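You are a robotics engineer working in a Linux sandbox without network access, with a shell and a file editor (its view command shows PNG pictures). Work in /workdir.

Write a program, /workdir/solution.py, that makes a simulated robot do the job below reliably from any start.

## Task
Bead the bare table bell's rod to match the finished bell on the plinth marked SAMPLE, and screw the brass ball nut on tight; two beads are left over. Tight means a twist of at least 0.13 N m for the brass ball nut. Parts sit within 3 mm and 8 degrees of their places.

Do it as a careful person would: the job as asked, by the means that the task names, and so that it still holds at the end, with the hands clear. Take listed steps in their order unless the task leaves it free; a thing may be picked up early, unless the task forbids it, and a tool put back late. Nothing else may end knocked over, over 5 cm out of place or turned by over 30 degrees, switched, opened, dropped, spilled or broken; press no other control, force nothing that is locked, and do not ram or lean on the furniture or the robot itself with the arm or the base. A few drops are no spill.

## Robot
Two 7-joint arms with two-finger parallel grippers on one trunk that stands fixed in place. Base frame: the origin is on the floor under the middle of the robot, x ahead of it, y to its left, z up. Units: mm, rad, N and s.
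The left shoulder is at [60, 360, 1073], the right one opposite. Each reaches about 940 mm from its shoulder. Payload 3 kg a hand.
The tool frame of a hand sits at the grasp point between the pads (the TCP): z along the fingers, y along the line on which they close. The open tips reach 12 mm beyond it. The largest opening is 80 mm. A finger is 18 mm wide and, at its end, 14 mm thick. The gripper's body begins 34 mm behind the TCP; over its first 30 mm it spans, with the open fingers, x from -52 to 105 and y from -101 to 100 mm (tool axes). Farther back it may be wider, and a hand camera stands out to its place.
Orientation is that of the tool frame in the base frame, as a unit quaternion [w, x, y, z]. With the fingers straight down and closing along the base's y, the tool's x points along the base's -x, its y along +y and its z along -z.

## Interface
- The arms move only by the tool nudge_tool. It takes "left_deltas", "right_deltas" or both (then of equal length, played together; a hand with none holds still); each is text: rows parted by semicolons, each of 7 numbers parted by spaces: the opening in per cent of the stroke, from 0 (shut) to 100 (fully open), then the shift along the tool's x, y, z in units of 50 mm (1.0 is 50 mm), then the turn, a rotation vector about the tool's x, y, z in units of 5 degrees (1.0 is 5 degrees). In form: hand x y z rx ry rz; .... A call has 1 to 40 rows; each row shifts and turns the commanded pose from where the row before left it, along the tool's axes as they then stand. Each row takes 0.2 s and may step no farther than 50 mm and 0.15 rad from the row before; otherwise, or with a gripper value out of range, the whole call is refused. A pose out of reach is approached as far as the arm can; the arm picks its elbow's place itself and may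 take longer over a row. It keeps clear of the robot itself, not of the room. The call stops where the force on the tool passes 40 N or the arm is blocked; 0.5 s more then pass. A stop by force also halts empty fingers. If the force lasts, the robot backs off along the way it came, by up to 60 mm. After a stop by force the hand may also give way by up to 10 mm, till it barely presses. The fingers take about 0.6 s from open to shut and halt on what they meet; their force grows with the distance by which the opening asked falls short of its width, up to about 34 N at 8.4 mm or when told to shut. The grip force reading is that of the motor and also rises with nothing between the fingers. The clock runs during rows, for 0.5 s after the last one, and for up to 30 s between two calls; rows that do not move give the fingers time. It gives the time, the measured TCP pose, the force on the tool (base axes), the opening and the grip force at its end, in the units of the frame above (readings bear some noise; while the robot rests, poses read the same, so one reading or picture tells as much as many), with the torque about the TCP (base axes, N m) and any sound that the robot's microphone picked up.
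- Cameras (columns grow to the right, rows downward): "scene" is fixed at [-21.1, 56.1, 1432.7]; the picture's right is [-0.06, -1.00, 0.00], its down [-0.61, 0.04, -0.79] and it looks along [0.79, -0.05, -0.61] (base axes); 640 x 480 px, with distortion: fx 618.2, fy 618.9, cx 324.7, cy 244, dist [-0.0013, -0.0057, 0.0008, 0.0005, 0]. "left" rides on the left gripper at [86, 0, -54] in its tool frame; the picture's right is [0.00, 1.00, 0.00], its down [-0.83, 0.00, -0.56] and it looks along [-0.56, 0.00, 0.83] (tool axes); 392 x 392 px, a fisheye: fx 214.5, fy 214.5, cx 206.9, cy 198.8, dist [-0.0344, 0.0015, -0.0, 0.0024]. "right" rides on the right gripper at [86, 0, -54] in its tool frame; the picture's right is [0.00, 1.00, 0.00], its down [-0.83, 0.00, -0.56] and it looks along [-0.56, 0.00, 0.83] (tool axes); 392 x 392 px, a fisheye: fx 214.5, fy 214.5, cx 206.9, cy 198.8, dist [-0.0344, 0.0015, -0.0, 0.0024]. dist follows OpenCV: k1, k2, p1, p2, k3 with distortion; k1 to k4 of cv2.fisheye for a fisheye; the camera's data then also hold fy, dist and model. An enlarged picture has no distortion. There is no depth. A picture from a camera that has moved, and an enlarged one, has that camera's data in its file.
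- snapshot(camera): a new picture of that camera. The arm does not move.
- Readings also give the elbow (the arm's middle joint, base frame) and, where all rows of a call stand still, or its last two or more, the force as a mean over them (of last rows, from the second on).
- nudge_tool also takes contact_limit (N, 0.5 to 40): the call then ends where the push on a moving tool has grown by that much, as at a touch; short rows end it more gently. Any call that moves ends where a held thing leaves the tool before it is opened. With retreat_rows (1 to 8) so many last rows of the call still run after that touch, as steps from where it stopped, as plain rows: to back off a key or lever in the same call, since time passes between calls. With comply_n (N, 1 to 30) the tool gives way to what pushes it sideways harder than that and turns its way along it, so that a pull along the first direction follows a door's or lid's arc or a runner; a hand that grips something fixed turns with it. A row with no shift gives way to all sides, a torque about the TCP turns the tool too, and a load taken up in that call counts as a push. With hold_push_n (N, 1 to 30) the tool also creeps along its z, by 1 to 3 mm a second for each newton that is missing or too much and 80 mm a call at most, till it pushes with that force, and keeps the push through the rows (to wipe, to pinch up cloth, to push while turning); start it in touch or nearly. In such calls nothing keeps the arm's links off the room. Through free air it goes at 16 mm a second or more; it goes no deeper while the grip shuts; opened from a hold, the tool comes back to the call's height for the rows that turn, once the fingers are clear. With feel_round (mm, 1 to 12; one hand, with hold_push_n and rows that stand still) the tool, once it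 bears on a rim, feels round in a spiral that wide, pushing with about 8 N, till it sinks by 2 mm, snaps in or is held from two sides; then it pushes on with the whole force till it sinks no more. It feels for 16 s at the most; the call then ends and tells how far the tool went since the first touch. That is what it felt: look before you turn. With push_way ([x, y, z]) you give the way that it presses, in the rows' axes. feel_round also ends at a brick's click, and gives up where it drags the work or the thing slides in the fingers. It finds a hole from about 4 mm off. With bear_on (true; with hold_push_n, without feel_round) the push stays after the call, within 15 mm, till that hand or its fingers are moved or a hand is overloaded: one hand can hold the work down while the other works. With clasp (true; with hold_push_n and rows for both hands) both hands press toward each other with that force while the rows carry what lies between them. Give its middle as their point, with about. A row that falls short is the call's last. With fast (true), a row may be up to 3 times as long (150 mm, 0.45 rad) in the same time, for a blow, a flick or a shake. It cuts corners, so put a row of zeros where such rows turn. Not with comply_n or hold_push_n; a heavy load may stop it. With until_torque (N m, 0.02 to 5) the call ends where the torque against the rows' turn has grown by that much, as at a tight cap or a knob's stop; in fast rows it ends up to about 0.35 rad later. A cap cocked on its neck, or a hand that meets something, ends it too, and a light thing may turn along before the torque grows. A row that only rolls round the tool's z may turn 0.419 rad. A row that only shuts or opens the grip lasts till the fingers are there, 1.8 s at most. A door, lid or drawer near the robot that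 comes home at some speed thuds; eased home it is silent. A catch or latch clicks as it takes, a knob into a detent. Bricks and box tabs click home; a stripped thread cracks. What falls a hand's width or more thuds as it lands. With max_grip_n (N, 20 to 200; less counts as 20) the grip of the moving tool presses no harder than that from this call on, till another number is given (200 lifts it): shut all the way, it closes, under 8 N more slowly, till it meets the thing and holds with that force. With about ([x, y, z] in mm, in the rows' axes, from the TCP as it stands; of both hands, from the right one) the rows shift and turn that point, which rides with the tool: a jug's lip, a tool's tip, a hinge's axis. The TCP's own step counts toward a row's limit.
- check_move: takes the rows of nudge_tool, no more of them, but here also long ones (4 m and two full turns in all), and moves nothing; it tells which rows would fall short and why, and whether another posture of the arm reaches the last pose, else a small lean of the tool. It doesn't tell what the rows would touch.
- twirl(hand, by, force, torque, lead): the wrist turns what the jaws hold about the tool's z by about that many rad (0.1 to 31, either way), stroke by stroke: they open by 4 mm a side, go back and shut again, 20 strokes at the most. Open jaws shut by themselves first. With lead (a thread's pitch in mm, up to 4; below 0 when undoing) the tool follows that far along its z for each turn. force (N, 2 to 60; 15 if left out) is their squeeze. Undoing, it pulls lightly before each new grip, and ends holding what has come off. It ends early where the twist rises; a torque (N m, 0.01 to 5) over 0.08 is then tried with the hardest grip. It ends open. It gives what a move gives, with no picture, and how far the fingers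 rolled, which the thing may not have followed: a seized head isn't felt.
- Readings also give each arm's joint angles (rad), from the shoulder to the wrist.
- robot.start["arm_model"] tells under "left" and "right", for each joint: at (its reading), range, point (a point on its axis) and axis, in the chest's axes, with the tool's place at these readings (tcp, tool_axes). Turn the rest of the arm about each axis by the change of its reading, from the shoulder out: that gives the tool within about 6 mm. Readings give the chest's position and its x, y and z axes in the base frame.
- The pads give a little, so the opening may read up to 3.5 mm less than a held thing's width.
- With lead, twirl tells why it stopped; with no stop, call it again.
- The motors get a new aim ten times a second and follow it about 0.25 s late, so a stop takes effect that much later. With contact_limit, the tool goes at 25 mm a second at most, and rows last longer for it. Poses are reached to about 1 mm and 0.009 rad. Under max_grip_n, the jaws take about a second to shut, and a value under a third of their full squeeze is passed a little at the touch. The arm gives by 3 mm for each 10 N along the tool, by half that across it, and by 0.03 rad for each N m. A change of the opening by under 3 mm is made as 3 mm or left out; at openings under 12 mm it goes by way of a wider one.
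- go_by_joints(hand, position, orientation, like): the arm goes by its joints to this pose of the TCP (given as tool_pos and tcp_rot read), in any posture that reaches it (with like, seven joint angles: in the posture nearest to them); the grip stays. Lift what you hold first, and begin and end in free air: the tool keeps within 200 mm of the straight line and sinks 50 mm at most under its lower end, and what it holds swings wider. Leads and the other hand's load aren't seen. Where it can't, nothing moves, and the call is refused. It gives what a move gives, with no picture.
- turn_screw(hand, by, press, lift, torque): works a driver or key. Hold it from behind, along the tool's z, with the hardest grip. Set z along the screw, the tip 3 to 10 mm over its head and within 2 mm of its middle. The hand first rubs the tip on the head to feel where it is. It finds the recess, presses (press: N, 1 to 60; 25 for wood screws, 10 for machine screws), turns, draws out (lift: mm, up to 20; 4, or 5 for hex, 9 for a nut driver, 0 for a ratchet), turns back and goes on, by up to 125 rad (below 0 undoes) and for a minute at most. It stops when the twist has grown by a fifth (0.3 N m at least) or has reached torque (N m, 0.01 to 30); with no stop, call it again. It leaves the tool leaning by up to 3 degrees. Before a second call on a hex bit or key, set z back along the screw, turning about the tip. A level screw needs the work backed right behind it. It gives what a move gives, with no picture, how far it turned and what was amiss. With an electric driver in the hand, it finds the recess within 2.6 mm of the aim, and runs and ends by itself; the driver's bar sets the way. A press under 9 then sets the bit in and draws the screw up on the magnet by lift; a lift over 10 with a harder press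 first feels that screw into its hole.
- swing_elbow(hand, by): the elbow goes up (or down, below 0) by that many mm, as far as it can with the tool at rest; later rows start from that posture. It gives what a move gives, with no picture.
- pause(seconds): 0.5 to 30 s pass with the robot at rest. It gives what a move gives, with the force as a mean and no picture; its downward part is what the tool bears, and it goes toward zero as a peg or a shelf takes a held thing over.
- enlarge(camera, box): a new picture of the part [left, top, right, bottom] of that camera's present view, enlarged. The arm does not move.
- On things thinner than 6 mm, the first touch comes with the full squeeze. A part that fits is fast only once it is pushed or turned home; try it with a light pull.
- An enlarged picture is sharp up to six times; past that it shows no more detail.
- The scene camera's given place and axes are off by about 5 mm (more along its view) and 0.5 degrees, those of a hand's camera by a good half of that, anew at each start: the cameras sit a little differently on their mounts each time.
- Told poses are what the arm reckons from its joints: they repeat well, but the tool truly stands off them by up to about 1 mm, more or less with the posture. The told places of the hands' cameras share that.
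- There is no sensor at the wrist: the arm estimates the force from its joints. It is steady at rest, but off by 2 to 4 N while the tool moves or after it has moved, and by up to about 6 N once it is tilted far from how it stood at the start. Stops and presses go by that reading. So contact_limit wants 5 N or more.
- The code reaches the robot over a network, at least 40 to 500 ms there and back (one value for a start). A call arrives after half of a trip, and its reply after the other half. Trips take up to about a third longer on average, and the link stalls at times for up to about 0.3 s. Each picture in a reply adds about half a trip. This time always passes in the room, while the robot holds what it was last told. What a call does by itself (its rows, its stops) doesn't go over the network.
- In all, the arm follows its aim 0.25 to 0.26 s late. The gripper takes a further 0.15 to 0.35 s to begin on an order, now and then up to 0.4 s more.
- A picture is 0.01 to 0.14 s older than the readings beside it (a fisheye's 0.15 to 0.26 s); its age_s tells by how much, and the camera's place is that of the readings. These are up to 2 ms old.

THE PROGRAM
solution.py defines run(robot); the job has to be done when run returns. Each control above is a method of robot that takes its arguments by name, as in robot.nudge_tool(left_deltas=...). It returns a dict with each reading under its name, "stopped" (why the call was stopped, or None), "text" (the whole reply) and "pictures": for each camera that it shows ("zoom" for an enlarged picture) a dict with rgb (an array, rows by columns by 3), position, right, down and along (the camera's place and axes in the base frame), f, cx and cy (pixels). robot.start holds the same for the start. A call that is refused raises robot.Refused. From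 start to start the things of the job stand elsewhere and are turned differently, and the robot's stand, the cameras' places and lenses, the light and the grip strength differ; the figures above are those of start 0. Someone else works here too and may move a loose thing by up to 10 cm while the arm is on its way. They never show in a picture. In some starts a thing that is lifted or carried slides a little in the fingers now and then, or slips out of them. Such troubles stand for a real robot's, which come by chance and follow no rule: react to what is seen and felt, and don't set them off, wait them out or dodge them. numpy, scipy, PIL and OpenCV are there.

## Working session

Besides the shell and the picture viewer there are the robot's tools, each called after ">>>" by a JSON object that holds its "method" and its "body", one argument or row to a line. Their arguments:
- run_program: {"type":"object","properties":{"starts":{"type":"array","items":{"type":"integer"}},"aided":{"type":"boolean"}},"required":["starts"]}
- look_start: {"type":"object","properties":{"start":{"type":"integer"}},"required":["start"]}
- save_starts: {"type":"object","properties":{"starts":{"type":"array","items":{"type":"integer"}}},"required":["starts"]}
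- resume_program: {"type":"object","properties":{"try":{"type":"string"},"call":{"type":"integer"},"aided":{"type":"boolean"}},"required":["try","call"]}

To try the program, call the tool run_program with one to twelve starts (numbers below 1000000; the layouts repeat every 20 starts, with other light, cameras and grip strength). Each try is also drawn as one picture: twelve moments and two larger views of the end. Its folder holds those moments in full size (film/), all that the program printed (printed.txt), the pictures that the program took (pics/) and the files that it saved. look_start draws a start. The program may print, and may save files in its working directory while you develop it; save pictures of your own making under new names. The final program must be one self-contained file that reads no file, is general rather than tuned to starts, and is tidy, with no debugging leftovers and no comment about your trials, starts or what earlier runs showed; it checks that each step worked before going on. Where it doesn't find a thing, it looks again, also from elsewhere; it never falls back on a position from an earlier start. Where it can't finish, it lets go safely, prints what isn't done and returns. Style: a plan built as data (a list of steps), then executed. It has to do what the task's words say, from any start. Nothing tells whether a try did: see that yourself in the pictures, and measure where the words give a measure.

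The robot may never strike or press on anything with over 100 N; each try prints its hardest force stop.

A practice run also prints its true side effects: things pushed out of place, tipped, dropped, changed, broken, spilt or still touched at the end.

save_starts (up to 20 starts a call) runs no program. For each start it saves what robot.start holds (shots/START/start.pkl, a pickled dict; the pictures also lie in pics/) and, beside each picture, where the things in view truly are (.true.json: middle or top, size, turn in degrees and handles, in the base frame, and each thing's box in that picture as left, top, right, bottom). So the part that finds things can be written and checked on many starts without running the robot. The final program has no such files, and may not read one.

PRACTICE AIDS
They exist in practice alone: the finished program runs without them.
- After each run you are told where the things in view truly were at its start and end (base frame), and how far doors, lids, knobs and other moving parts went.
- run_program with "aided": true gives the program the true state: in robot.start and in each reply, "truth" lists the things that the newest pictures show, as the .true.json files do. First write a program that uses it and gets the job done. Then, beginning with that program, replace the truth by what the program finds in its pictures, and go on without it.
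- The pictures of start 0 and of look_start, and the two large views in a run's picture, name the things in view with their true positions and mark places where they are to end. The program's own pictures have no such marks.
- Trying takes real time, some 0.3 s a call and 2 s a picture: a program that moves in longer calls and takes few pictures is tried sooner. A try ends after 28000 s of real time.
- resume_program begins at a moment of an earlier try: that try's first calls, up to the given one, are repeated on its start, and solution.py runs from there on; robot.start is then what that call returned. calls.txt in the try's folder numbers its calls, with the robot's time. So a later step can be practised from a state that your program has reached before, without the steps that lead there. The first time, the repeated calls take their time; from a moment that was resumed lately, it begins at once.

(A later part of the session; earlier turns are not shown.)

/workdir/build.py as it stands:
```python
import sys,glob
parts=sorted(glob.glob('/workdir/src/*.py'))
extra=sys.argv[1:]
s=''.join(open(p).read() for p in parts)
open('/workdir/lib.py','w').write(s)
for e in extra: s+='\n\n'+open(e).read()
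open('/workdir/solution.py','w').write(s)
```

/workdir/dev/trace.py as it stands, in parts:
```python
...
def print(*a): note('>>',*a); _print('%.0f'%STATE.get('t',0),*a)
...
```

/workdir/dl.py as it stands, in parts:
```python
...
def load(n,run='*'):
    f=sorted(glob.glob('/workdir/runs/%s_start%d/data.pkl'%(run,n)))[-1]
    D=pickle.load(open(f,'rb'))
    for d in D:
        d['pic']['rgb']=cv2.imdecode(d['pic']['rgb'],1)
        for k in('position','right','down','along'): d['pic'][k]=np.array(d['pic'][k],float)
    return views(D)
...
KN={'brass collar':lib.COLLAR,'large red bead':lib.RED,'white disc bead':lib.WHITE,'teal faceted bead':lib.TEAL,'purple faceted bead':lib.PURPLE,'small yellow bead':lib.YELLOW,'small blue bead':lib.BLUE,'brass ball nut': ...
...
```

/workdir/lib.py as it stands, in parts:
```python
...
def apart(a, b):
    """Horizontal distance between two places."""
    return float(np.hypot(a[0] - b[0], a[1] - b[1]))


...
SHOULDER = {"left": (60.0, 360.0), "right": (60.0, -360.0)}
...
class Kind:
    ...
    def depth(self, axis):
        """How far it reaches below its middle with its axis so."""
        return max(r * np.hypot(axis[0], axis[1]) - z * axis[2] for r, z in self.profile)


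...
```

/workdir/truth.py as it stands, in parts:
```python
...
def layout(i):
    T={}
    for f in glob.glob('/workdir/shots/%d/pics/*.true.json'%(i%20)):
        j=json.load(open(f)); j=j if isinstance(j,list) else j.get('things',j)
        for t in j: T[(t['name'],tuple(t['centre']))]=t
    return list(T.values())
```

```bash
cd /workdir && cat src/e_poses.py && sed -n 1,330p src/f_job.py
```

```text
# ---------------------------------------------------------------- choosing poses

UPRIGHT = 14.0  # a part that leans less than this is standing
TILTS = (-20, 45)
RIGHT_REACH = 770.0
Grasp = namedtuple("Grasp", "merit pose opening")


def yaws(hand, place, pitch):
    return hand.middle_yaw(place) + np.arange(-150.0, 151.0, pitch)


def comfort(gap):
    """What a gap round the fingers is worth."""
    return np.interp(gap, [-10.0, 0.0, 1.0, 3.0, 6.0], [-40.0, -4.0, 4.0, 8.0, 10.0])


def approaches(hand, part):
    """Yaws and tilts to take a part in, with their costs. Fingers that close square to its axis can stand it up."""
    lean = between(part.axis, UP)
    ways = [(yaw, 0.0, 0.0 if lean < UPRIGHT else 12.0 + 0.15 * lean) for yaw in yaws(hand, part.centre, 7.5)]
    for side, tilt in product((1, -1), range(TILTS[0], TILTS[1] + 1, 5)) if lean >= UPRIGHT else ():
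        if (yaw := hand.wrist_yaw(part.centre, bearing(side * part.axis))) is not None:
            upright = tilt - side * lean
            ways.append((yaw, tilt, 0.15 * abs(upright - np.clip(upright, *TILTS)) + 0.02 * np.hypot(tilt, upright)))
    return ways


def grasps(hand, part, ground):
    """Ways to take the part, best first."""
    def grasp(yaw, tilt, cost, depth, aside, gap):
        pose = Pose(part.centre - attitude(yaw, tilt) @ [aside, 0.0, depth], yaw, tilt)
        width = part.breadth(heading(yaw + 90.0))
        merit = comfort(ground.room(pose, fingers(width, width + 2 * gap))) + 0.3 * gap - 0.3 * depth - 0.24 * aside ** 2
        merit -= sum(6.0 * bell_curve(np.linalg.norm([*(pose.pos - other.pos), wrap(2 * (yaw - other.yaw)) / 15,
                                                     (tilt - other.tilt) / 5]), 2.0) for other in hand.blocked)
        return Grasp(merit - cost - 0.002 * abs(yaw - hand.yaw), pose, width + 2 * gap)

    choices = list(product((3.0, 4.5, 6.0, 7.5, 8.5), (0.0, -2.5, 2.5, -5.0, 5.0), (5.0, 3.0)))
    found = [max((grasp(*way, *choice) for choice in choices), key=lambda option: option.merit)
             for way in approaches(hand, part)]
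    found = [(option.merit + min(room, 30.0) / 8, option) for option in found if (room := ground.room(option.pose)) > 4.0]
    return [option for _, option in sorted(found, key=lambda pair: -pair[0])]


def settings(hand, ground, board):
    """Poses that stand the held part on a free spot of the board, best first."""
    held = hand.held
    tilt = float(np.clip(np.degrees(np.arctan2(held.axis[0], -held.axis[2])), *TILTS))
    lowest = max(held.kind.depth(attitude(0.0, tilt) @ held.axis) - (attitude(0.0, tilt) @ held.centre)[2] + 0.5,
                 1.5 - (fingers(0.0, 0.0) @ attitude(0.0, tilt)[2]).min())
    found = []
    for spot in grid(at(board.mean(axis=0), BOARD_TOP), 90.0, 10.0):
        free = min(ground.gap(spot[None] + 2.0 * UP), cv2.pointPolygonTest(board, spot[:2].tolist(), True) + 10.0, 45.0)
        if free > 25.0 and apart(spot, SHOULDER["right"]) < RIGHT_REACH - 20.0:
            for yaw in yaws(hand, spot, 30.0)[1:-1]:
                pose = Pose(at(spot - attitude(yaw, tilt) @ held.centre, BOARD_TOP + lowest), yaw, tilt)
                room = min(ground.room(pose) / 2, ground.room(pose, fingers(hand.width, hand.width + 12.0)), 15.0)
                if room > 3.0:
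                    found.append((free + room - 0.02 * abs(yaw - hand.yaw) - 0.02 * hand.span(spot), pose))
    return [pose for _, pose in sorted(found, key=lambda pair: -pair[0])]


def free_arc(ground, place, turns):
    """The longest run of these yaws through which a hand can turn at that place."""
    free = [ground.room(Pose(place, yaw)) > 3.0 for yaw in turns]
    runs = [[yaw for yaw, _ in run] for clear, run in groupby(zip(turns, free), key=lambda pair: pair[1]) if clear]
    if not runs or len(arc := max(runs, key=len)) < 4:
        raise Trouble("there is no room to turn the nut")
    return arc[0], arc[-1]


def side_grips(ground, foot):
    """Ways for the left hand to hold the bell from the side, best first: the poses from on high to the grip."""
    found = []
    for way in np.arange(-150.0, 31.0, 5.0):
        grip, before = (Pose(foot + 51.0 * UP - back * heading(way), way + 180.0, 77.0) for back in (4.0, 25.0))
        room = min(*(ground.room(pose, points) for pose in (grip, before) for points in (BODY, fingers(STROKE, STROKE))), 12.0)
        for yaw in (grip.yaw, grip.yaw - 360.0):
            poses = [pose._replace(yaw=yaw) for pose in (at_height(before, LOOKOUT + 40.0), before, grip)]
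            found.append((room - 0.03 * abs(way + 90.0), poses))
    return [poses for _, poses in sorted(found, key=lambda pair: -pair[0])]


def first_in_reach(hand, options, poses, what):
    """The first of the options whose poses the hand reaches."""
    for option in options[:80]:
        if hand.reaches(*poses(option)):
            return option
    raise Trouble(f"the {hand.side} hand has no way to {what}")


# ---------------------------------------------------------------- the job

PARKED = {"left": Pose(np.array([380.0, 520.0, 1080.0]), 0.0), "right": Pose(np.array([380.0, -520.0, 1080.0]), 0.0)}
SURVEYS = (((370, -170, 0), (370, 170, 0), (570, 170, 0), (570, -170, 0)),  # x, y and yaw of the right hand
           ((450, -200, 60), (450, 80, 70), (640, 120, 190), (720, -150, 170)))
SURVEY_HEIGHT = 1050.0
SURVEY_TILES = ([47, 92, 207, 252], [207, 92, 367, 252])
HOVER = ROD_TIP + 33.0
TOUCH = 8.0
THREAD_PITCH = 0.8
NUT_OPENING = 30.5
NUT_MOUTH = 3.5  # the rod goes so far into the nut before the thread takes
NUT_DEPTH = 4.5  # of the nut's middle below the TCP
TIGHT = 0.15  # a little more than is asked for


def to_tool(part, view):
    return replace(part, centre=view.tool_rot.T @ (part.centre - view.tool_pos), axis=view.tool_rot.T @ part.axis)


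def from_tool(part, view):
    return replace(part, centre=view.tool_pos + view.tool_rot @ part.centre, axis=view.tool_rot @ part.axis)


def in_fingers(held, view, spread):
    """The held part as the view shows it between the pads, in the tool's frame; it has turned only if it plainly has."""
    def behind_pads(points, _):
        return abs((points - view.tool_pos) @ view.tool_rot[:, 1]) > 0.75 * held.kind.radius

    def best(turning):
        starts = (Part(held.kind, held.centre + [0.0, 0.0, slide], held.axis) for slide in (0.0, -3.0, 3.0))
        return max((refine(from_tool(start, view), [view], (2.0, 1.2, 0.8, 0.6), turning, spread, behind_pads)
                    for start in list(starts)[:3 if spread[2] > 1 else 1]), key=lambda part: part.score)

    seen, turned = best(False), best(True)
    if turned.score > seen.score + 0.15 and between(turned.axis, seen.axis) > UPRIGHT:
        seen = turned
    if seen.edge < 0.3:
        raise Trouble(f"the {held.kind.name} does not show in the fingers")
    return to_tool(seen, view)


class Job:
    """What is known of the table, and the steps of the work."""

    def __init__(self, robot):
        self.link = Link(robot)
        self.left, self.right = Hand(self.link, "left"), Hand(self.link, "right")
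        self.bell = self.sample = self.board = None
        self.overview, self.sightings, self.surveys = [], [], 0
        self.order = ()
        self.offered = 0  # how many parts have been brought to the rod
        self.nut_height = None
        self.way_out = None  # for the left hand, while it is at the bell

    # ---- looking

    def place_camera(self, side):
        """Find where a hand's camera sits by its own pads, and park the hand."""
        hand = getattr(self, side)
        shift = camera_shift([hand.picture(hand.pos + hand.rot @ [9.0, 47.0 * way, -3.0], 12.0) for way in (-1, 1)])
        hand.travel(PARKED[side]._replace(yaw=0.0 if shift is not None else hand.yaw + 20.0))
        if shift is None:
            raise Trouble(f"the {side} camera does not show the pads")
        hand.mount[:3] = shift

    def aim_camera(self, hand):
        """Find how a hand's camera is turned, by a bead that plainly stands either on the board or beside it."""
        for sighting in sorted(self.sightings, key=lambda sighting: sighting.kinds[0].colour not in HUES):
            inside, kind = cv2.pointPolygonTest(self.board, sighting.place[:2].tolist(), True), sighting.kinds[0]
            if len(sighting.kinds) > 1 or abs(inside) < 8.0 or hand.span(sighting.place) > RIGHT_REACH:
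                continue
            bead = Part(kind, at(sighting.place, (BOARD_TOP if inside > 0 else TABLE) + kind.foot))
            views = self.views_from(hand, self.round_poses(hand, bead.centre), bead.centre, 30.0)
            if (mount := camera_mount(views, bead, hand.mount[:3])) is not None:
                hand.mount, hand.aimed = mount, True
                return
        self.survey()
        raise Trouble(f"the {hand.side} camera could not be aimed")

    def views_from(self, hand, poses, point, radius):
        views = []
        for pose in poses:
            self.use(hand).travel(pose)
            views.append(hand.picture(point, radius))
        return views

    def round_poses(self, hand, place):
        """Three poses from which the camera sees the place from three sides."""
        turns = np.array([-110.0, 0.0, 110.0]) * np.sign(hand.middle_yaw(place) - hand.yaw + 1e-3)
        return [Pose(at(place, LOOKOUT), hand.middle_yaw(place) + turn) for turn in turns]

    def survey(self):
        """Look over the whole table, each time from other places, for the bells, the board and the loose parts."""
        hand = self.use(self.right)
        self.overview = []
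        for x, y, yaw in SURVEYS[self.surveys % len(SURVEYS)]:
            hand.travel(Pose(np.array([x, y, SURVEY_HEIGHT]), yaw))
            self.overview += [hand.enlarge(box) for box in SURVEY_TILES]
        self.surveys += 1
        self.read_overview()

    def read_overview(self):
        for view in self.overview:
            view.remount(self.right.mount)
        bells, board = find_bells(self.overview), find_board(self.overview)
        self.board = self.board if board is None else board
        if bells is None or self.board is None:
            raise Trouble("the two bells and the board are not all in sight")
        if self.bell is None or apart(bells[0], self.bell) > 4.0:
            self.bell = bells[0]
        self.sample = bells[1]
        self.sightings = sight_parts(self.overview, bells)

    def learn_table(self):
        self.survey()
        self.aim_camera(self.right)
        self.read_overview()

    def watch_bell(self, views):
        """Follow the bare bell if the views show it elsewhere; tells whether they show it at all."""
        feet = [foot for foot, score in bell_peaks(views, self.bell, 130.0) if score > 0.6 and apart(foot, self.sample) > 70.0]
        if feet and apart(feet[0], self.bell) > 4.0:
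            self.bell = feet[0]
        return bool(feet)

    def find_bell(self):
        """Look for the bare bell round its last place, and then all over the table."""
        for pose in self.round_poses(self.right, self.bell):
            self.right.travel(pose)
            if self.watch_bell([self.right.picture(self.bell, 140.0)]):
                return
        self.survey()

    def ground(self, middle, views=(), ignored=(), reach=130.0):
        return Ground(middle, reach, self.board, (self.bell, self.sample), views, ignored)

    def read_bell(self, foot):
        """The beads on a finished bell from the bottom up, by views from three sides."""
        toward = bearing(foot - at(SHOULDER["right"], 0.0)) + 25.0 * (self.surveys % 2)
        poses = [Pose(at(foot, LOOKOUT + 20.0) - 90.0 * heading(yaw), yaw) for yaw in toward + np.array([-50.0, 0.0, 50.0])]
        views = self.views_from(self.right, poses, foot + 75.0 * UP, 95.0)
        order, showing = read_beads(views, bell_foot(views, foot))
        if showing < 0.3:
            self.survey()
            raise Trouble("the beads do not show plainly")
        return order

    def read_sample(self):
        self.order = self.read_bell(self.sample)
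        print("The sample has, from the bottom:", ", ".join(kind.name for kind in self.order))

    def look_at(self, sighting):
        """A close look from three sides: the hand that reaches the place, the part that lies there or None, wide views."""
        hand = self.use(self.right if self.right.span(sighting.place) < RIGHT_REACH else self.left)
        if not hand.aimed:
            self.aim_camera(hand)
        close, wide = [], []
        for pose in self.round_poses(hand, sighting.place):
            hand.travel(pose)
            close.append(hand.picture(sighting.place, 36.0))
            wide.append(hand.picture(sighting.place, 130.0))
        self.watch_bell(wide)
        parts = []
        for kind in sighting.kinds:
            centre, score = spot_near(kind, close, at(sighting.place, TABLE + kind.foot), 18.0, np.arange(0.0, 25.0, 3.0))
            parts += [fit(kind, close, centre)] if score > 0.25 else []
        part = max(parts, key=credit, default=None)
        return hand, (part if part and part.score > 0.45 else None), wide

    def find(self, kind):
        """A loose part of that kind, the hand that reaches it and the ground round it."""
        for again in range(3):
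            if again:
                self.survey()
            for sighting in [s for s in self.sightings if kind in s.kinds]:
                if min(hand.span(sighting.place) for hand in (self.left, self.right)) > RIGHT_REACH:
                    continue
                hand, part, views = self.look_at(sighting)
                self.sightings.remove(sighting)
                if part and part.kind is kind:
                    ground = self.ground(part.centre, views, [part])
                    return hand, self.steadied(part), ground
                if part:
                    self.sightings.insert(0, Sighting([part.kind], part.centre))
        raise Trouble(f"no {kind.name} is in sight")

    def steadied(self, part):
        """A part that seems to stand on the table or the board does so exactly."""
        floor = min((TABLE, BOARD_TOP), key=lambda z: abs(part.bottom - z))
        if between(part.axis, UP) < UPRIGHT / 2 and abs(part.bottom - floor) < 2.5:
            return Part(part.kind, at(part.centre, floor + part.kind.foot))
        return part

    # ---- handling the parts

    def use(self, hand):
        """Park the other hand."""
        other = self.left if hand is self.right else self.right
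        if apart(other.pos, PARKED[other.side].pos) > 20.0 and self.way_out is None:
            other.travel(PARKED[other.side])
        return hand

    def pick(self, hand, part, ground):
        """Take the part and lift it."""
        name = part.kind.name
        grasp = first_in_reach(hand, grasps(hand, part, ground), lambda g: (at_height(g.pose, LOOKOUT), g.pose), f"take the {name}")
        hand.opening = grasp.opening
        hand.travel(at_height(grasp.pose, LOOKOUT))
        for lift, step in ((28.0, 5.0), (0.0, 3.0)):
            if hand.move(at_height(grasp.pose, grasp.pose.pos[2] + lift), touch=TOUCH, step=step):
                hand.blocked.append(grasp.pose)
                self.sightings.insert(0, Sighting([part.kind], part.centre))
                raise Trouble(f"something is in the way to the {name}")
            if not lift:
                hand.settle(grasp.pose)
            view = hand.picture(part.centre, 18.0)
            seen = refine(part, [view], (2.0, 1.2, 0.8), turning=False, spread=(0.02, 0.02, 3.0))
            if seen.edge < 0.3 or abs(seen.centre[2] - part.centre[2]) > 3.0:
                raise Trouble(f"the {name} is no longer where it was")
        hand.grip(0.0)
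        across = heading(grasp.pose.yaw + 90.0)
        if not -5.0 - 12.0 * abs(part.axis @ across) < hand.width - part.breadth(across) < 1.5:
            raise Trouble(f"the fingers did not close on the {name}")
        hand.taken, hand.held = grasp.pose, to_tool(seen, view)
        view = hand.picture(part.centre, 18.0)
        hand.held = in_fingers(to_tool(seen, view), view, (3.0, 3.0, 0.02))
        hand.rise()

    def put(self, hand, pose):
        """Lower the held part to the pose, or till it touches, and leave it there."""
        hand.travel(at_height(pose, LOOKOUT))
        hand.go(at_height(pose, pose.pos[2] + 12.0), touch=TOUCH, step=5.0)
        hand.move(pose, touch=TOUCH, step=1.5)
        place, kind = hand.pos + hand.rot @ hand.held.centre, hand.held.kind
        self.let_go(hand)
        self.sightings.insert(0, Sighting([kind], place))
        hand.rise()

    def let_go(self, hand):
        hand.held = None
        hand.grip(hand.width + 11.0)

    def stand_up(self, hand):
        """Set the held part down upright where the right hand can take it."""
        middle = at(self.board.mean(axis=0), BOARD_TOP)
        views = self.views_from(hand, self.round_poses(hand, middle), middle, 130.0)
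        self.watch_bell(views)
        options = settings(hand, self.ground(middle, views, reach=195.0), self.board)
        self.put(hand, first_in_reach(hand, options, lambda pose: (at_height(pose, LOOKOUT), pose), "set the part down"))

    def fetch(self, kind):
        """Get a part of that kind into the right hand, standing straight."""
        for _ in range(6):
            hand, part, ground = self.find(kind)
            self.pick(hand, part, ground)
            if hand is self.right and between(part.axis, UP) < UPRIGHT and between(hand.held.axis, -UP) < UPRIGHT:
                return
            self.stand_up(hand)
        raise Trouble(f"the {kind.name} will not stand up")

    # ---- the rod

    def sight_rod(self, bare, choose_yaw):
        """Hover over the rod: its tip, the yaw to work in, and the last view."""
        hand = self.right
        for _ in range(3):
            yaw = choose_yaw(self.ground(self.bell))
            turns = np.array([120.0, 60.0, 0.0]) * np.sign(hand.middle_yaw(self.bell) - yaw + 1e-3)
            hand.travel(Pose(at(self.bell, LOOKOUT), yaw + turns[0]))
            views = []
            for turn in turns:
                hand.go(Pose(at(self.bell, HOVER), yaw + turn))
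                views.append(hand.picture(at(self.bell, ROD_TIP + 10.0), 32.0))
            if (tip := find_rod(views, self.bell, min(bare, 20.0))) is not None:
                self.bell = at(tip, TABLE)
                return tip, yaw, views[-1]
            self.find_bell()
        raise Trouble("the rod is not in sight")

    def offer(self, count, choose_yaw):
        """Bring the held part's hole over the rod's tip and a little way on; returns how far."""
        hand = self.right
        bare = ROD_TIP - TABLE - BELL_HEIGHT - sum(kind.height for kind in self.order[:count - 1]) - 1.5
        tip, yaw, view = self.sight_rod(bare, choose_yaw)
        held = hand.held = in_fingers(hand.held, view, (0.02, 0.02, 3.0))
        if between(held.axis, -UP) > UPRIGHT:
            raise Trouble(f"the {held.kind.name} has turned in the fingers")
        self.offered = count
        for aside in (0.0, 1.5, -1.5, 3.0, -3.0):
            meeting = tip - attitude(yaw) @ (held.centre + held.kind.end(-1) * held.axis + [aside, 0.0, 0.0])
            hand.go(Pose(meeting + 3.0 * UP, yaw), step=8.0)
            hand.settle(Pose(meeting + 3.0 * UP, yaw))
            hand.move(Pose(meeting - 6.0 * UP, yaw), touch=6.0, step=1.2)
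            if (depth := meeting[2] - hand.pos[2]) > 1.8:
                return depth
            hand.go(at_height(hand.pose, meeting[2] + 3.0))
        raise Trouble(f"the {held.kind.name} does not go on the rod")

    def thread(self, count):
        """Put the sample's bead of that number on the rod."""
        hand, bead = self.right, stacked(self.order[:count], self.bell)[-1]
        if self.offered == count and self.on_rod(bead):
            return
        self.fetch(bead.kind)
        lowest = max(ROD_TIP - 26.0, bead.bottom + FINGER_TIP + 2.0, bead.centre[2] + hand.held.centre[2] + 1.5)
        self.offer(count, lambda ground: max(yaws(hand, self.bell, 10.0)[1:-1], key=lambda yaw: min(
            ground.room(Pose(at(self.bell, lowest), yaw)), 20.0) - 0.01 * abs(yaw - hand.middle_yaw(self.bell))))
        hand.move(at_height(hand.pose, lowest), touch=TOUCH, step=3.0)
        if bell_scores([hand.picture(self.bell + 25.0 * UP, 55.0)], self.bell[None])[0] < 0.5:
            raise Trouble("the bell is no longer under the bead")
        self.let_go(hand)
        if not self.on_rod(bead):
            raise Trouble(f"the {bead.kind.name} does not show on the rod")

    def on_rod(self, part):
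        """The part as it shows on the rod at about its height, or None."""
        hand = self.right
        for again in range(2):
            if again:
                self.find_bell()
            part = replace(part, centre=at(self.bell, part.centre[2]))
            poses = [Pose(at(self.bell, LOOKOUT), yaw) for yaw in hand.middle_yaw(self.bell) + np.array([-60.0, 60.0])]
            views = self.views_from(hand, poses[::1 - 2 * again], part.centre, 26.0)
            seen = refine(part, views, (3.0, 2.0, 1.2, 0.8), turning=False, spread=(3.0, 3.0, 3.0))
            colour = np.mean([view.ring(part.kind.colour, seen.centre[None], 0.6 * part.kind.radius) for view in views])
            if seen.edge > 0.4 and colour > 0.25 and abs(seen.centre[2] - part.centre[2]) < 4.0:
                self.bell = at(seen.centre, TABLE)
```

```bash
cd /workdir && sed -n 331,800p src/f_job.py; cat dev/trace.py; cat lg.sh; cat ed.py
```

```text
                return seen
        return None

    # ---- the nut

    def nut_seat(self):
        return stacked((*self.order, NUT), self.bell)[-1].centre

    def nut_arc(self, ground):
        return free_arc(ground, self.nut_seat() + (NUT_DEPTH - 4.0) * UP, yaws(self.right, self.bell, 5.0))

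    def nut_on_rod(self):
        return self.on_rod(Part(NUT, at(self.bell, self.nut_height)))

    def reach_for_nut(self, yaw):
        """Bring the open fingers round the nut, from above if they are not there."""
        hand, pose = self.right, Pose(at(self.bell, self.nut_height + NUT_DEPTH), yaw)
        hand.opening = NUT_OPENING
        if hand.pos[2] > HOVER:
            hand.travel(at_height(pose, LOOKOUT))
            hand.go(pose, touch=TOUCH, step=4.0)
        else:
            hand.go(pose)
        hand.settle(pose, 0.5)

    def screw(self, angle):
        """Press the gripped nut down, turn it and open the fingers."""
        hand, count = self.right, int(np.ceil(angle / 23.0))
        start = hand.yaw
        stopped = (hand.nudge([[0.0] * 6] * 4, hold_push_n=8.0)
                   or hand.nudge([[0.0] * 5 + [angle / count]] * count, -angle, hold_push_n=8.0))
        hand.held = None
        hand.grip(NUT_OPENING)
        self.nut_height = max(self.nut_height - THREAD_PITCH * (start - hand.yaw) / 360.0, self.nut_seat()[2])
        if stopped:
            raise Trouble(f"turning the nut was stopped: {stopped}")

    def start_nut(self):
        """Set the nut on the rod and give it its first turn."""
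        if self.offered > THREADED and self.nut_on_rod():
            return
        self.fetch(NUT)
        self.nut_height = ROD_TIP + NUT.foot - NUT_MOUTH
        if self.offer(THREADED + 1, lambda ground: self.nut_arc(ground)[1]) > NUT_MOUTH + 2.0:
            raise Trouble("the rod is no longer under the nut")
        self.screw(self.right.yaw - self.nut_arc(self.ground(self.bell))[0])
        if not self.nut_on_rod():
            raise Trouble("the nut does not show on the rod")

    def run_nut_down(self):
        """Turn the nut to just short of the beads; the push keeps the bell from turning along."""
        hand, (low, high) = self.right, self.nut_arc(self.ground(self.bell))
        while (angle := 360.0 * (self.nut_height - self.nut_seat()[2]) / THREAD_PITCH) > 20.0:
            self.reach_for_nut(high)
            hand.grip(0.0)
            if not -5.0 < hand.width - 2 * NUT.radius < 1.5:
                self.let_go(hand)
                self.nut_on_rod()
                raise Trouble("the fingers did not close on the nut")
            self.screw(min(angle, high - low))

    def hold_bell(self):
        """Grip the bell from the side with the left hand."""
        self.survey()
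        hand = self.use(self.left)
        ground = self.ground(self.bell, self.overview, reach=325.0)
        high, before, grip = first_in_reach(hand, side_grips(ground, self.bell), lambda poses: poses, "hold the bell")
        hand.opening = STROKE
        hand.go(high)
        self.way_out = (before, high)
        hand.go(before, touch=10.0, step=5.0)
        hand.go(grip, touch=TOUCH, step=3.0)
        hand.grip(0.0)
        if not 36.0 < hand.width < 50.0:
            raise Trouble("the fingers did not close on the bell")

    def release_bell(self):
        if self.way_out is not None:
            before, high = self.way_out
            self.left.grip(STROKE)
            self.left.go(at_height(before, self.left.pos[2]), high, step=20.0)
            self.way_out = None
            self.left.travel(PARKED["left"])

    def twist(self, yaw, torque):
        """One stroke on the nut, round a yaw that clears the left hand; tells whether it met the torque."""
        self.reach_for_nut(yaw + 28.0)
        reply = self.link.call("twirl", hand="right", by=1.0, force=60.0, torque=torque, lead=THREAD_PITCH)
        return "torque asked for" in (reply["stopped"] or "")

    def tighten(self):
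        """Hold the bell and turn the nut till two strokes in a row meet the twist, then a little harder."""
        hand = self.right
        self.hold_bell()
        if not self.nut_on_rod():
            raise Trouble("the nut does not show on the rod")
        yaw = min(self.left.pose.yaw + 180.0 * np.arange(-3, 3), key=lambda yaw: abs(yaw - hand.middle_yaw(self.bell)))
        self.reach_for_nut(yaw)
        if not any(self.twist(yaw, TIGHT) and self.twist(yaw, TIGHT) for _ in range(40)):
            raise Trouble("the nut does not get tight")
        self.twist(yaw, 1.2 * TIGHT)
        self.reach_for_nut(yaw)
        hand.travel(PARKED["right"])
        self.release_bell()

    def compare(self):
        """See that the bell has the sample's beads, with the nut down on them."""
        nut = self.nut_on_rod()
        if not nut or nut.centre[2] > self.nut_seat()[2] + 2.0:
            raise Trouble("the nut does not show on the beads")
        if self.read_bell(self.bell) != self.order:
            raise Trouble("the beads are not the sample's")

    # ---- after trouble, and at the end

    def clear_hands(self):
        """Put back what is held, let go of everything else and lift the hands."""
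        for hand in (self.right, self.left):
            if hand.held and hand.width > 5.0:
                self.put(hand, hand.taken)
            elif hand.opening == 0.0 and not (hand is self.left and self.way_out):
                self.let_go(hand)
            if hand is self.right or self.way_out is None:
                hand.rise()
        self.release_bell()

    def park(self):
        self.clear_hands()
        for hand in (self.right, self.left):
            hand.travel(PARKED[hand.side])


Step = namedtuple("Step", "name action arguments tries")
PLAN = [Step("place the left camera", Job.place_camera, ("left",), 3),
        Step("place the right camera", Job.place_camera, ("right",), 3),
        Step("look over the table", Job.learn_table, (), 3),
        Step("read the sample", Job.read_sample, (), 3),
        *(Step(f"thread bead {count}", Job.thread, (count,), 6) for count in range(1, THREADED + 1)),
        Step("start the nut", Job.start_nut, (), 6),
        Step("run the nut down", Job.run_nut_down, (), 3),
        Step("tighten the nut", Job.tighten, (), 4),
        Step("compare the bell with the sample", Job.compare, (), 2)]


def carry_out(job, step, errors):
    """Try a step till it works; tells whether it did."""
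    for again in range(step.tries):
        try:
            if again:
                job.clear_hands()
            step.action(job, *step.arguments)
            return True
        except errors as trouble:
            print(f"{step.name}: {trouble}")
    return False


def run(robot):
    job, errors = Job(robot), (Trouble, robot.Refused)
    undone = list(dropwhile(lambda step: carry_out(job, step, errors), PLAN))
    carry_out(job, Step("take the hands away", Job.park, (), 3), errors)
    print("Not done: " + "; ".join(step.name for step in undone) if undone else "The bell is beaded and its nut is tight.")
import pickle,time,sys,traceback
np.set_printoptions(precision=2,suppress=True,linewidth=200)
DATA=[]; LOG=[]; STATE={}
def note(*a):
    s=' '.join(str(x) for x in a); LOG.append('%6.1f #%d %s'%(STATE.get('t',0),len(DATA),s))
class Spy:
    def __init__(s,robot): s._r=robot
    def __getattr__(s,k):
        a=getattr(s._r,k)
        if not callable(a) or k in('Refused','check_move'): return a
        def f(**kw):
            z=a(**kw)
            if k=='enlarge':
                p=dict(z['pictures']['zoom']); p['rgb']=cv2.imencode('.png',p['rgb'])[1]; h=kw['camera']
                fr=sys._getframe(1); names=[]
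                while fr: names.append(fr.f_code.co_name); fr=fr.f_back
                tag=[n for n in names if n not in('enlarge','picture','<listcomp>','w','views_from')][0]
                DATA.append(dict(tag=tag,hand=h,pic=p,truth=z.get('truth'),mount=getattr(STATE['job'],h).mount.copy()))
            else:
                STATE['t']=z.get('t',0)
                if k=='twirl': note('twirl',z['stopped'],z['right_tool_pos'],z['right_width'],z['right_wrist_torque'],z['right_force'],[l for l in z['text'].split('\n') if 'roll' in l][:1])
                elif z.get('stopped'): note('STOP',k,z['stopped'],z.get('right_tool_pos'),z.get('left_tool_pos'),z.get('right_force'),z.get('left_force'))
                snd=[l for l in z['text'].split('\n') if 'sound' in l.lower() or 'heard' in l.lower()]
                if snd: note('SOUND',snd)
            return z
        return f
def fmt(x):
    if isinstance(x,Part): return '%s c%s a%s lean%.0f e%.2f h%.2f'%(x.kind.name,x.centre,x.axis,between(x.axis,np.sign(x.axis[2])*UP),getattr(x,'edge',-1),getattr(x,'hole',-1))
    if isinstance(x,Kind): return x.name
    if isinstance(x,Sighting): return '%s%s%.2f'%(x.kinds[0].colour,x.place.round(),x.score)
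    if isinstance(x,Pose): return 'P(%s y%.0f t%.0f)'%(x.pos,x.yaw,x.tilt)
    if isinstance(x,(list,tuple)): return '['+', '.join(fmt(y) for y in x if not isinstance(y,View))+']'
    if isinstance(x,(float,np.floating)): return '%.2f'%x
    if isinstance(x,Hand): return x.side
    if isinstance(x,(Ground,View)): return ''
    return str(x)
def traced(fn,name,when=None):
    def w(*a,**k):
        caller=sys._getframe(1).f_code.co_name; t0=time.time()
        r=fn(*a,**k)
        if when is None or caller in when: note(name,'<'+caller,fmt(r) if name!='camera_mount' or r is None else np.r_[r[:3],np.degrees(r[3:])],'(%.1fs)'%(time.time()-t0) if time.time()-t0>1.5 else '')
        return r
    return w
G=globals()
for n,when in dict(camera_shift=None,camera_mount=None,find_bells=None,sight_parts=None,read_beads=None,find_rod=None,in_fingers=None,first_in_reach=None,free_arc=None,
                   fit=('look_at',),refine=('pick','on_rod','find_rod'),bell_scores=('thread',),bell_peaks=('watch_bell',)).items(): G[n]=traced(G[n],n,when)
for n in ('offer',): setattr(Job,n,traced(getattr(Job,n),n))
_init=Job.__init__
def init(self,robot): _init(self,robot); STATE['job']=self
Job.__init__=init
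_grip=Hand.grip
def grip(self,o):
    _grip(self,o)
    if o==0: note('shut',self.side,self.width,self.read('finger_force'),self.pos)
Hand.grip=grip
_print=print
def print(*a): note('>>',*a); _print('%.0f'%STATE.get('t',0),*a)
_carry=carry_out
def carry_out(job,step,errors): note('==',step.name); return _carry(job,step,errors)
_run=run
def run(robot):
    try: _run(Spy(robot))
    except Exception: note(traceback.format_exc()); _print(traceback.format_exc()[-600:])
    finally:
        pickle.dump(DATA,open('data.pkl','wb')); open('log.txt','w').write('\n'.join(LOG)+'\n')
#!/bin/bash
# lg.sh run start [grep pattern]
f=$(ls -d /workdir/runs/$1*_start$2 | tail -1)
sed 's/the force on the tool changed by as much as was asked; the commanded pose now lies on the row.s line, as far along as the tool got/TOUCH/; s/  */ /g' $f/log.txt | grep -E "${3:-.}" | cut -c1-${W:-170}
def sub(path,a,b):
    s=open(path).read(); assert s.count(a)==1,(path,a,s.count(a)); open(path,'w').write(s.replace(a,b))
def cut(path,a,b,new):
    s=open(path).read(); i=s.index(a); j=s.index(b,i); open(path,'w').write(s[:i]+new+s[j:])
A,B,P,D,E,J=('src/%s.py'%n for n in('a_core','b_view','c_parts','d_scene','e_poses','f_job')); T='dev/trace.py'
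```

```bash
cd /workdir; cat t_kin.py t_kin4.py; cat dl.py; cat t_tr.py; cat t_fit.py; ls runs | tail -30
```

```text
from dl import *
from lib import *
np.set_printoptions(precision=2,suppress=True,linewidth=160)
def cam(D,h='right'):
    F=[d for d in D if d['tag']=='finger' and d['hand']==h][:2]
    return camera_shift([d['v'] for d in F])
if __name__=='__main__':
 M=pickle.load(open('mounts.pkl','rb'))
 for n in M:
    D=load(n,'018'); m=M[n]
    # finger-equivalent shift of bundle mount
    q=CAMERA_AXES.T@(np.array([2,0,-3.])-CAMERA_PLACE)
    print(n,'finger',cam(D),'bundle-equiv',m[:3]+np.cross(m[3:],q),'diff tool',CAMERA_AXES@(m[:3]+np.cross(m[3:],q)-cam(D)))
 for n in (47,50):
  D=load(n,'022'); t=cam(D); C=D[2:]; obs=[]
  for d in C:
    v=d['v']; v.remount(np.r_[t,0,0,0]); c,s=spot_near(PURPLE,v,d['at'],8)
    p=refine(Part(PURPLE,c),[v],(2,1.2,.8,.8),turning=False); obs.append(v.pixels(p.centre)); d['dist']=np.linalg.norm(p.centre-v.place)
  for free in (0,1):
   def res(x):
     r=[]; rot=np.radians(x[3:6])
     for d,o in zip(C,obs):
        v=d['v']; v.remount(np.r_[t-np.cross(rot,q)+CAMERA_AXES.T@x[:3],rot]); r+=list((v.pixels(x[6:])-o)*np.linalg.norm(x[6:]-v.place)/v.f)
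     return np.r_[r,x[:3]*(.05 if free else 100),x[3:6]/.3*.1]
   x=least_squares(res,np.r_[np.zeros(6),C[0]['at']]).x; r=res(x)[:-6].reshape(-1,2)
   print(n,x[:6],x[6:]-C[0]['at'],'\n  ',r[:,0],'\n  ',r[:,1])
  print('   size',np.array([d['dist']-np.linalg.norm(x[6:]-d['v'].place) for d in C]))
from t_kin import *
q=CAMERA_AXES.T@(np.array([2,0,-3.])-CAMERA_PLACE)
S=[]
for run,n,sig in [('018',n,.2) for n in(40,44,47,48,49,50)]+[('022',47,.08),('022',50,.08),('019',48,.25)]:
  D=load(n,run); t=cam(D); C=[d for d in D if d['tag'] in('cal','far','yaw','shift')]; obs=[]
  kind=BLUE if C[0].get('name')=='blue' else PURPLE
  for d in C:
    v=d['v']; v.remount(np.r_[t,0,0,0]); c,s=spot_near(kind,v,d['at'],8)
    p=refine(Part(kind,c),[v],(2,1.2,.8,.8),turning=False); obs.append(v.pixels(p.centre))
  S.append((t,C,obs,sig,n))
def res(x):
    r=[]
    for i,(t,C,obs,sig,n) in enumerate(S):
        y=x[3+6*i:9+6*i]; rot=np.radians(y[:3]); P=C[0]['at']+y[3:]
        for d,o in zip(C,obs):
            v=d['v']; v.remount(np.r_[t-np.cross(rot,q)+CAMERA_AXES.T@x[:3],rot]); r+=list((v.pixels(P)-o)*np.linalg.norm(P-v.place)/v.f/sig)
        r+=list(y[:3]/.3)+list(y[3:]/.7)
    return np.array(r)
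s=least_squares(res,np.zeros(3+6*len(S)),loss='soft_l1',f_scale=2); x=s.x
print(x[:3],np.sqrt(np.diag(np.linalg.inv(s.jac.T@s.jac)))[:3],s.fun.std()); print(x[3:].reshape(-1,6))
import pickle,cv2,numpy as np,glob
def load(n,run='*'):
    f=sorted(glob.glob('/workdir/runs/%s_start%d/data.pkl'%(run,n)))[-1]
    D=pickle.load(open(f,'rb'))
    for d in D:
        d['pic']['rgb']=cv2.imdecode(d['pic']['rgb'],1)
        for k in('position','right','down','along'): d['pic'][k]=np.array(d['pic'][k],float)
    return views(D)
import lib
class FH:
    def __init__(s): s.mount=np.zeros(6); s.casts=[]
def views(D):
    H={'left':FH(),'right':FH()}
    for d in D:
        if 'mount' in d: H[d['hand']].mount=d['mount']
        if d['tag']!='full': d['v']=lib.View(d['pic'],H[d['hand']])
    return D
def V(d): return d['v']
KN={'brass collar':lib.COLLAR,'large red bead':lib.RED,'white disc bead':lib.WHITE,'teal faceted bead':lib.TEAL,'purple faceted bead':lib.PURPLE,'small yellow bead':lib.YELLOW,'small blue bead':lib.BLUE,'brass ball nut':lib.NUT}
def draw(v,parts,text='',crop=None,size=300):
    im=cv2.resize(v.rgb[...,::-1],None,fx=3,fy=3,interpolation=cv2.INTER_CUBIC)
    for p in parts:
        L=[p.outline(v)]
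        e=p.open_end(v)
        if e: L.append(e[0])
        for l in L:
            for u in v.pixels(l): cv2.circle(im,(int(u[0]*3+1),int(u[1]*3+1)),1,(255,0,255),-1)
    if crop:
        u=v.pixels(parts[0].centre)*3; r=int(3*crop*v.f/np.linalg.norm(parts[0].centre-v.place))
        im=cv2.getRectSubPix(im,(2*r,2*r),(float(u[0]),float(u[1])))
    im=cv2.resize(im,(size,size),interpolation=cv2.INTER_AREA)
    for i,t in enumerate(text.split('\n')): cv2.putText(im,t,(2,12+13*i),0,0.42,(0,0,0),3); cv2.putText(im,t,(2,12+13*i),0,0.42,(255,255,255),1)
    return im
"""t_tr.py run start : changes of the true places of the loose parts over the pictures"""
import pickle,glob,sys,numpy as np
from dl import KN
for n in sys.argv[2:]:
    D=pickle.load(open(glob.glob('runs/%s_start%s/data.pkl'%(sys.argv[1],n))[0],'rb')); known={}; out=[]
    for i,d in enumerate(D):
        for t in d['truth'] or []:
            if t['name'] in KN or t['name']=='bare table bell':
                c=np.array(t['centre']); L=known.setdefault(t['name'],[])
                if c[2]>800 and t['name']!='bare table bell': continue
                if not any(np.linalg.norm(c-o)<6 and abs(t['tilt']-k)<10 for o,k in L):
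                    if len(L)>=(2 if 'white' in t['name'] else 1) or t['tilt']>5: out.append('#%d %s %s(%d,%d,%d) tilt%d'%(i,d['tag'][:7],t['name'].split()[-2],*c,t['tilt']))
                    L.append((c,t['tilt']))
    print(n,'; '.join(out))
import pickle,sys,os
os.environ['OMP_NUM_THREADS']='1';os.environ['OPENBLAS_NUM_THREADS']='1'
from dl import *
import lib
from lib import *
from multiprocessing import Pool
cv2.setNumThreads(1)
np.set_printoptions(precision=2,suppress=True,linewidth=160)
S=pickle.load(open('looks.pkl','rb'))
def one(i):
    s=S[i]; k=KN[s['t']['name']]; g=np.array(s['t']['centre'],float)-(UP if k is NUT else 0); vs=s['views']; res={}
    for kind in [x for x in KINDS if x.colour==k.colour]:
        c,sc=spot_near(kind,vs,at(g+[2,-2,0],TABLE+kind.foot),18.0,np.arange(0,25,3.))
        if sc>.25: res[kind.name]=fit(kind,vs,c)
    p=res.get(k.name)
    if p is None: return (k.name,s['run'],None)
    other=max([credit(q) for n,q in res.items() if n!=k.name],default=0)
    tilt=s['t']['tilt']; tilt=min(tilt,180-tilt) if k.reversible else tilt
    flip=0
    if k is COLLAR and tilt<5:
        a,b=(refine(Part(k,g,ax),vs,(2,1.5,1,.8,.8),False) for ax in(UP,-UP)); flip=a.score-b.score
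    return (k.name,s['run']+s['hand'][0],p.centre-g,between(p.axis,UP)-tilt,tilt,p.edge,p.hole,credit(p)-other,flip)
if __name__=='__main__':
    R=Pool().map(one,range(len(S)))
    for k in KINDS:
        r=[x for x in R if x[0]==k.name and x[2] is not None]
        if not r: continue
        e=np.array([x[2] for x in r]); print('%-12s n%d dz %.1f sd %.1f max %.1f xy max %.1f | lean err max %.0f | edge min %.2f hole min %.2f margin min %.2f'%(k.name,len(r),e[:,2].mean(),e[:,2].std(),abs(e[:,2]).max(),np.hypot(e[:,0],e[:,1]).max(),max(abs(x[3]) for x in r),min(x[5] for x in r),min(x[6] for x in r),min(x[7] for x in r)))
    print('flip',np.array([x[8] for x in R if x[2] is not None and x[8]]))
    for x in R:
        if x[2] is None or abs(x[3])>7 or abs(x[2][2])>3 or x[7]<.1: print('  ',x[:3],np.array(x[3:]))
018_start50
019_start47
019_start48
020_start48
021_start47
021_start48
021_start50
022_start47
022_start50
023_start6
023_start7
024_start0
024_start4
024_start6
024_start7
024_start8
024_start9
025_start4
026_start4
027_start4
028_start21
028_start22
028_start23
028_start25
028_start31
028_start32
028_start33
028_start34
029_start22
030_start22
```

```bash
cd /workdir && python3 -c "
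import pickle
s=pickle.load(open('shots/0/start.pkl','rb'))
import pprint
pprint.pprint(s['arm_model'])
print(s.keys())
"; cat truth.py; cat dev/pose.py
```

```text
{'left': {'at': [0.14155, -0.0473, 0.04573, 2.05635, 0.00244, 1.13359, 0.18588],
          'axis': [[0.0, 0.0, -1.0],
                   [0.1411, 0.99, 0.0],
                   [0.0468, -0.0067, -0.9989],
                   [0.1862, 0.9825, 0.0022],
                   [-0.8898, 0.1677, 0.4244],
                   [0.1852, 0.9827, 0.0],
                   [0.0012, -0.0002, 1.0]],
          'point': [[60.0, 360.0, 0.0],
                    [60.0, 360.0, 0.0],
                    [45.2, 362.1, 315.6],
                    [126.2, 346.8, 319.5],
                    [502.2, 275.7, 231.3],
                    [502.2, 275.7, 231.3],
                    [588.6, 259.4, 124.2]],
          'range': [[-2.86234, 2.86234],
                    [-1.72788, 1.72788],
                    [-2.86234, 2.86234],
                    [0.10472, 3.03687],
                    [-2.86234, 2.86234],
                    [-0.57596, 3.12414],
                    [-3.64774, 2.07694]],
          'slides': [False, False, False, False, False, False, False],
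          'tcp': [588.5, 259.4, 24.2],
          'tool_axes': [[-1.0, 0.0005, 0.0012],
                        [0.0005, 1.0, 0.0002],
                        [-0.0012, 0.0002, -1.0]]},
 'right': {'at': [0.17872,
                  -0.33999,
                  0.11641,
                  2.54783,
                  0.04852,
                  0.93201,
                  0.25988],
           'axis': [[0.0, 0.0, 1.0],
                    [-0.1777, 0.9841, 0.0],
                    [-0.3281, -0.0593, 0.9428],
                    [-0.2843, 0.958, -0.0387],
                    [0.776, 0.2062, -0.5962],
                    [-0.2566, 0.9665, 0.0002],
                    [0.0001, 0.0003, -1.0]],
           'point': [[60.0, -360.0, 0.0],
                     [60.0, -360.0, 0.0],
                     [-43.7, -378.7, 297.9],
                     [30.6, -355.6, 325.2],
                     [375.1, -259.9, 162.5],
                     [375.1, -259.9, 162.5],
                     [460.1, -237.3, 55.5]],
           'range': [[-2.86234, 2.86234],
                     [-1.72788, 1.72788],
                     [-2.86234, 2.86234],
                     [0.10472, 3.03687],
                     [-2.86234, 2.86234],
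                     [-0.57596, 3.12414],
                     [-3.64774, 2.07694]],
           'slides': [False, False, False, False, False, False, False],
           'tcp': [460.1, -237.3, -44.5],
           'tool_axes': [[-1.0, 0.0004, -0.0001],
                         [0.0004, 1.0, 0.0003],
                         [0.0001, 0.0003, -1.0]]}}
dict_keys(['stopped', 'text', 't', 'left_tool_pos', 'left_tcp_rot', 'left_force', 'left_wrist_torque', 'left_width', 'left_finger_force', 'left_joint angles', 'left_elbow', 'right_tool_pos', 'right_tcp_rot', 'right_force', 'right_wrist_torque', 'right_width', 'right_finger_force', 'right_joint angles', 'right_elbow', 'chest position', 'chest axes', 'pictures', 'arm_model'])
import json,glob,numpy as np
def layout(i):
    T={}
    for f in glob.glob('/workdir/shots/%d/pics/*.true.json'%(i%20)):
        j=json.load(open(f)); j=j if isinstance(j,list) else j.get('things',j)
        for t in j: T[(t['name'],tuple(t['centre']))]=t
    return list(T.values())
def run(robot):
    robot.start.setdefault('pictures',{}); robot.start['pictures']={'left':None,'right':None}
    link=Link(robot); R=Hand(link,'right'); R.yaw=214; R.opening=32
    np.set_printoptions(precision=2,suppress=True)
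    def show(t):
        q=R.read('joint angles'); p=R.pose
        print(t,p.pos.round(),round(p.yaw),q,R.read('elbow').round(),'wrist',round(wrap(p.yaw+np.degrees(q[6]))),'arm',round(bearing(p.pos-[60,-360,0])))
    link.call('pause',seconds=.5); show('stuck')
    R.rise(); show('up')
    z=link.call('swing_elbow',hand='right',by=300); show('swung '+str(z['stopped']))
    for yaw in(150,60,-60,60,200):
        R.go(Pose(np.array([537,-193,975.]),yaw)); show('turn')
    for p in([460,175,975.],[430,8,975.],[430,8,850.],[430,8,975.],[537,-193,975.]):
        R.go(Pose(np.array(p),100)); show('go')
    z=link.call('swing_elbow',hand='right',by=300); show('swung '+str(z['stopped']))
    print(z['text'][-300:])
    z=link.call('swing_elbow',hand='right',by=300); show('swung '+str(z['stopped']))
```

```bash
cd /workdir && python3 build.py && cat > t_lay.py <<'E'
from truth import layout
from dl import *
from lib import *
for i in range(20):
    L=layout(i); out=[]
    S=[t for t in L if 'ample' in t['name'] or 'finished' in t['name']]
    for t in L:
        if t['name'] in KN:
            k=KN[t['name']]; c=np.array(t['centre'],float); a=np.array([np.sin(np.radians(t['tilt'])),0,np.cos(np.radians(t['tilt']))])
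            sp=[apart(c,s) for s in SHOULDER.values()]
            if t['tilt']>4: out.append('%s tilt%d bottom%.1f'%(k.name.split()[0],t['tilt'],c[2]-k.depth(a)))
            if sp[1]>760: out.append('[%s L%d R%d]'%(k.name.split()[0],*sp))
    print(i,'; '.join(out))
print({t['name'] for t in layout(0)})
E
python3 t_lay.py; W=220 ./lg.sh 028 33 'read_beads|>>' | tail -8
```

```text
0 [red L710 R796]
1 teal tilt90 bottom759.7
2 teal tilt90 bottom759.7
3 red tilt169 bottom760.2; [red L682 R821]; [white L541 R822]; [ball L726 R805]
4 
5 [red L670 R800]; teal tilt180 bottom760.0; [teal L770 R772]; yellow tilt73 bottom759.6
6 [red L610 R767]
7 [ball L584 R777]
8 [red L695 R797]; [ball L762 R773]
9 [red L532 R797]
10 [red L629 R826]
11 [red L735 R923]; [teal L764 R870]; white tilt48 bottom759.2; [white L778 R801]; [purple L650 R798]
12 [red L691 R815]; [teal L797 R807]; white tilt55 bottom760.0; [white L819 R763]
13 brass tilt30 bottom760.2; [red L495 R842]; [white L595 R849]; yellow tilt119 bottom759.6; [purple L539 R760]
14 white tilt38 bottom759.7
15 
16 [brass L598 R882]; [red L494 R780]; [teal L686 R807]; [white L701 R770]; [purple L603 R760]
17 [red L701 R840]
18 [brass L523 R805]; [red L543 R762]
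19 
{'large red bead', 'teal faceted bead', 'green bead board', 'white disc bead', 'purple faceted bead', 'kitchen scale tare button', 'finished sample bell', 'small yellow bead', 'brass ball nut', 'brass collar', 'small blue bead', 'sample plinth', 'bare table bell', 'trinket dish'}
 87.6 #18 read_beads <read_bell [[brass collar, red bead, white disc, teal bead, white disc, yellow bead], 0.50] 
 87.6 #18 >> The sample has, from the bottom: brass collar, red bead, white disc, teal bead, white disc, yellow bead
 168.1 #37 >> thread bead 1: the brass collar is no longer where it was
1711.7 #253 read_beads <read_bell [[brass collar, red bead, white disc, teal bead, white disc, yellow bead], 0.22] 
1735.1 #261 >> compare the bell with the sample: the beads do not show plainly
1775.4 #266 read_beads <read_bell [[brass collar, red bead, white disc, teal bead, white disc, yellow bead], 0.29] 
1799.7 #274 >> compare the bell with the sample: the beads do not show plainly
1818.6 #274 >> Not done: compare the bell with the sample
```

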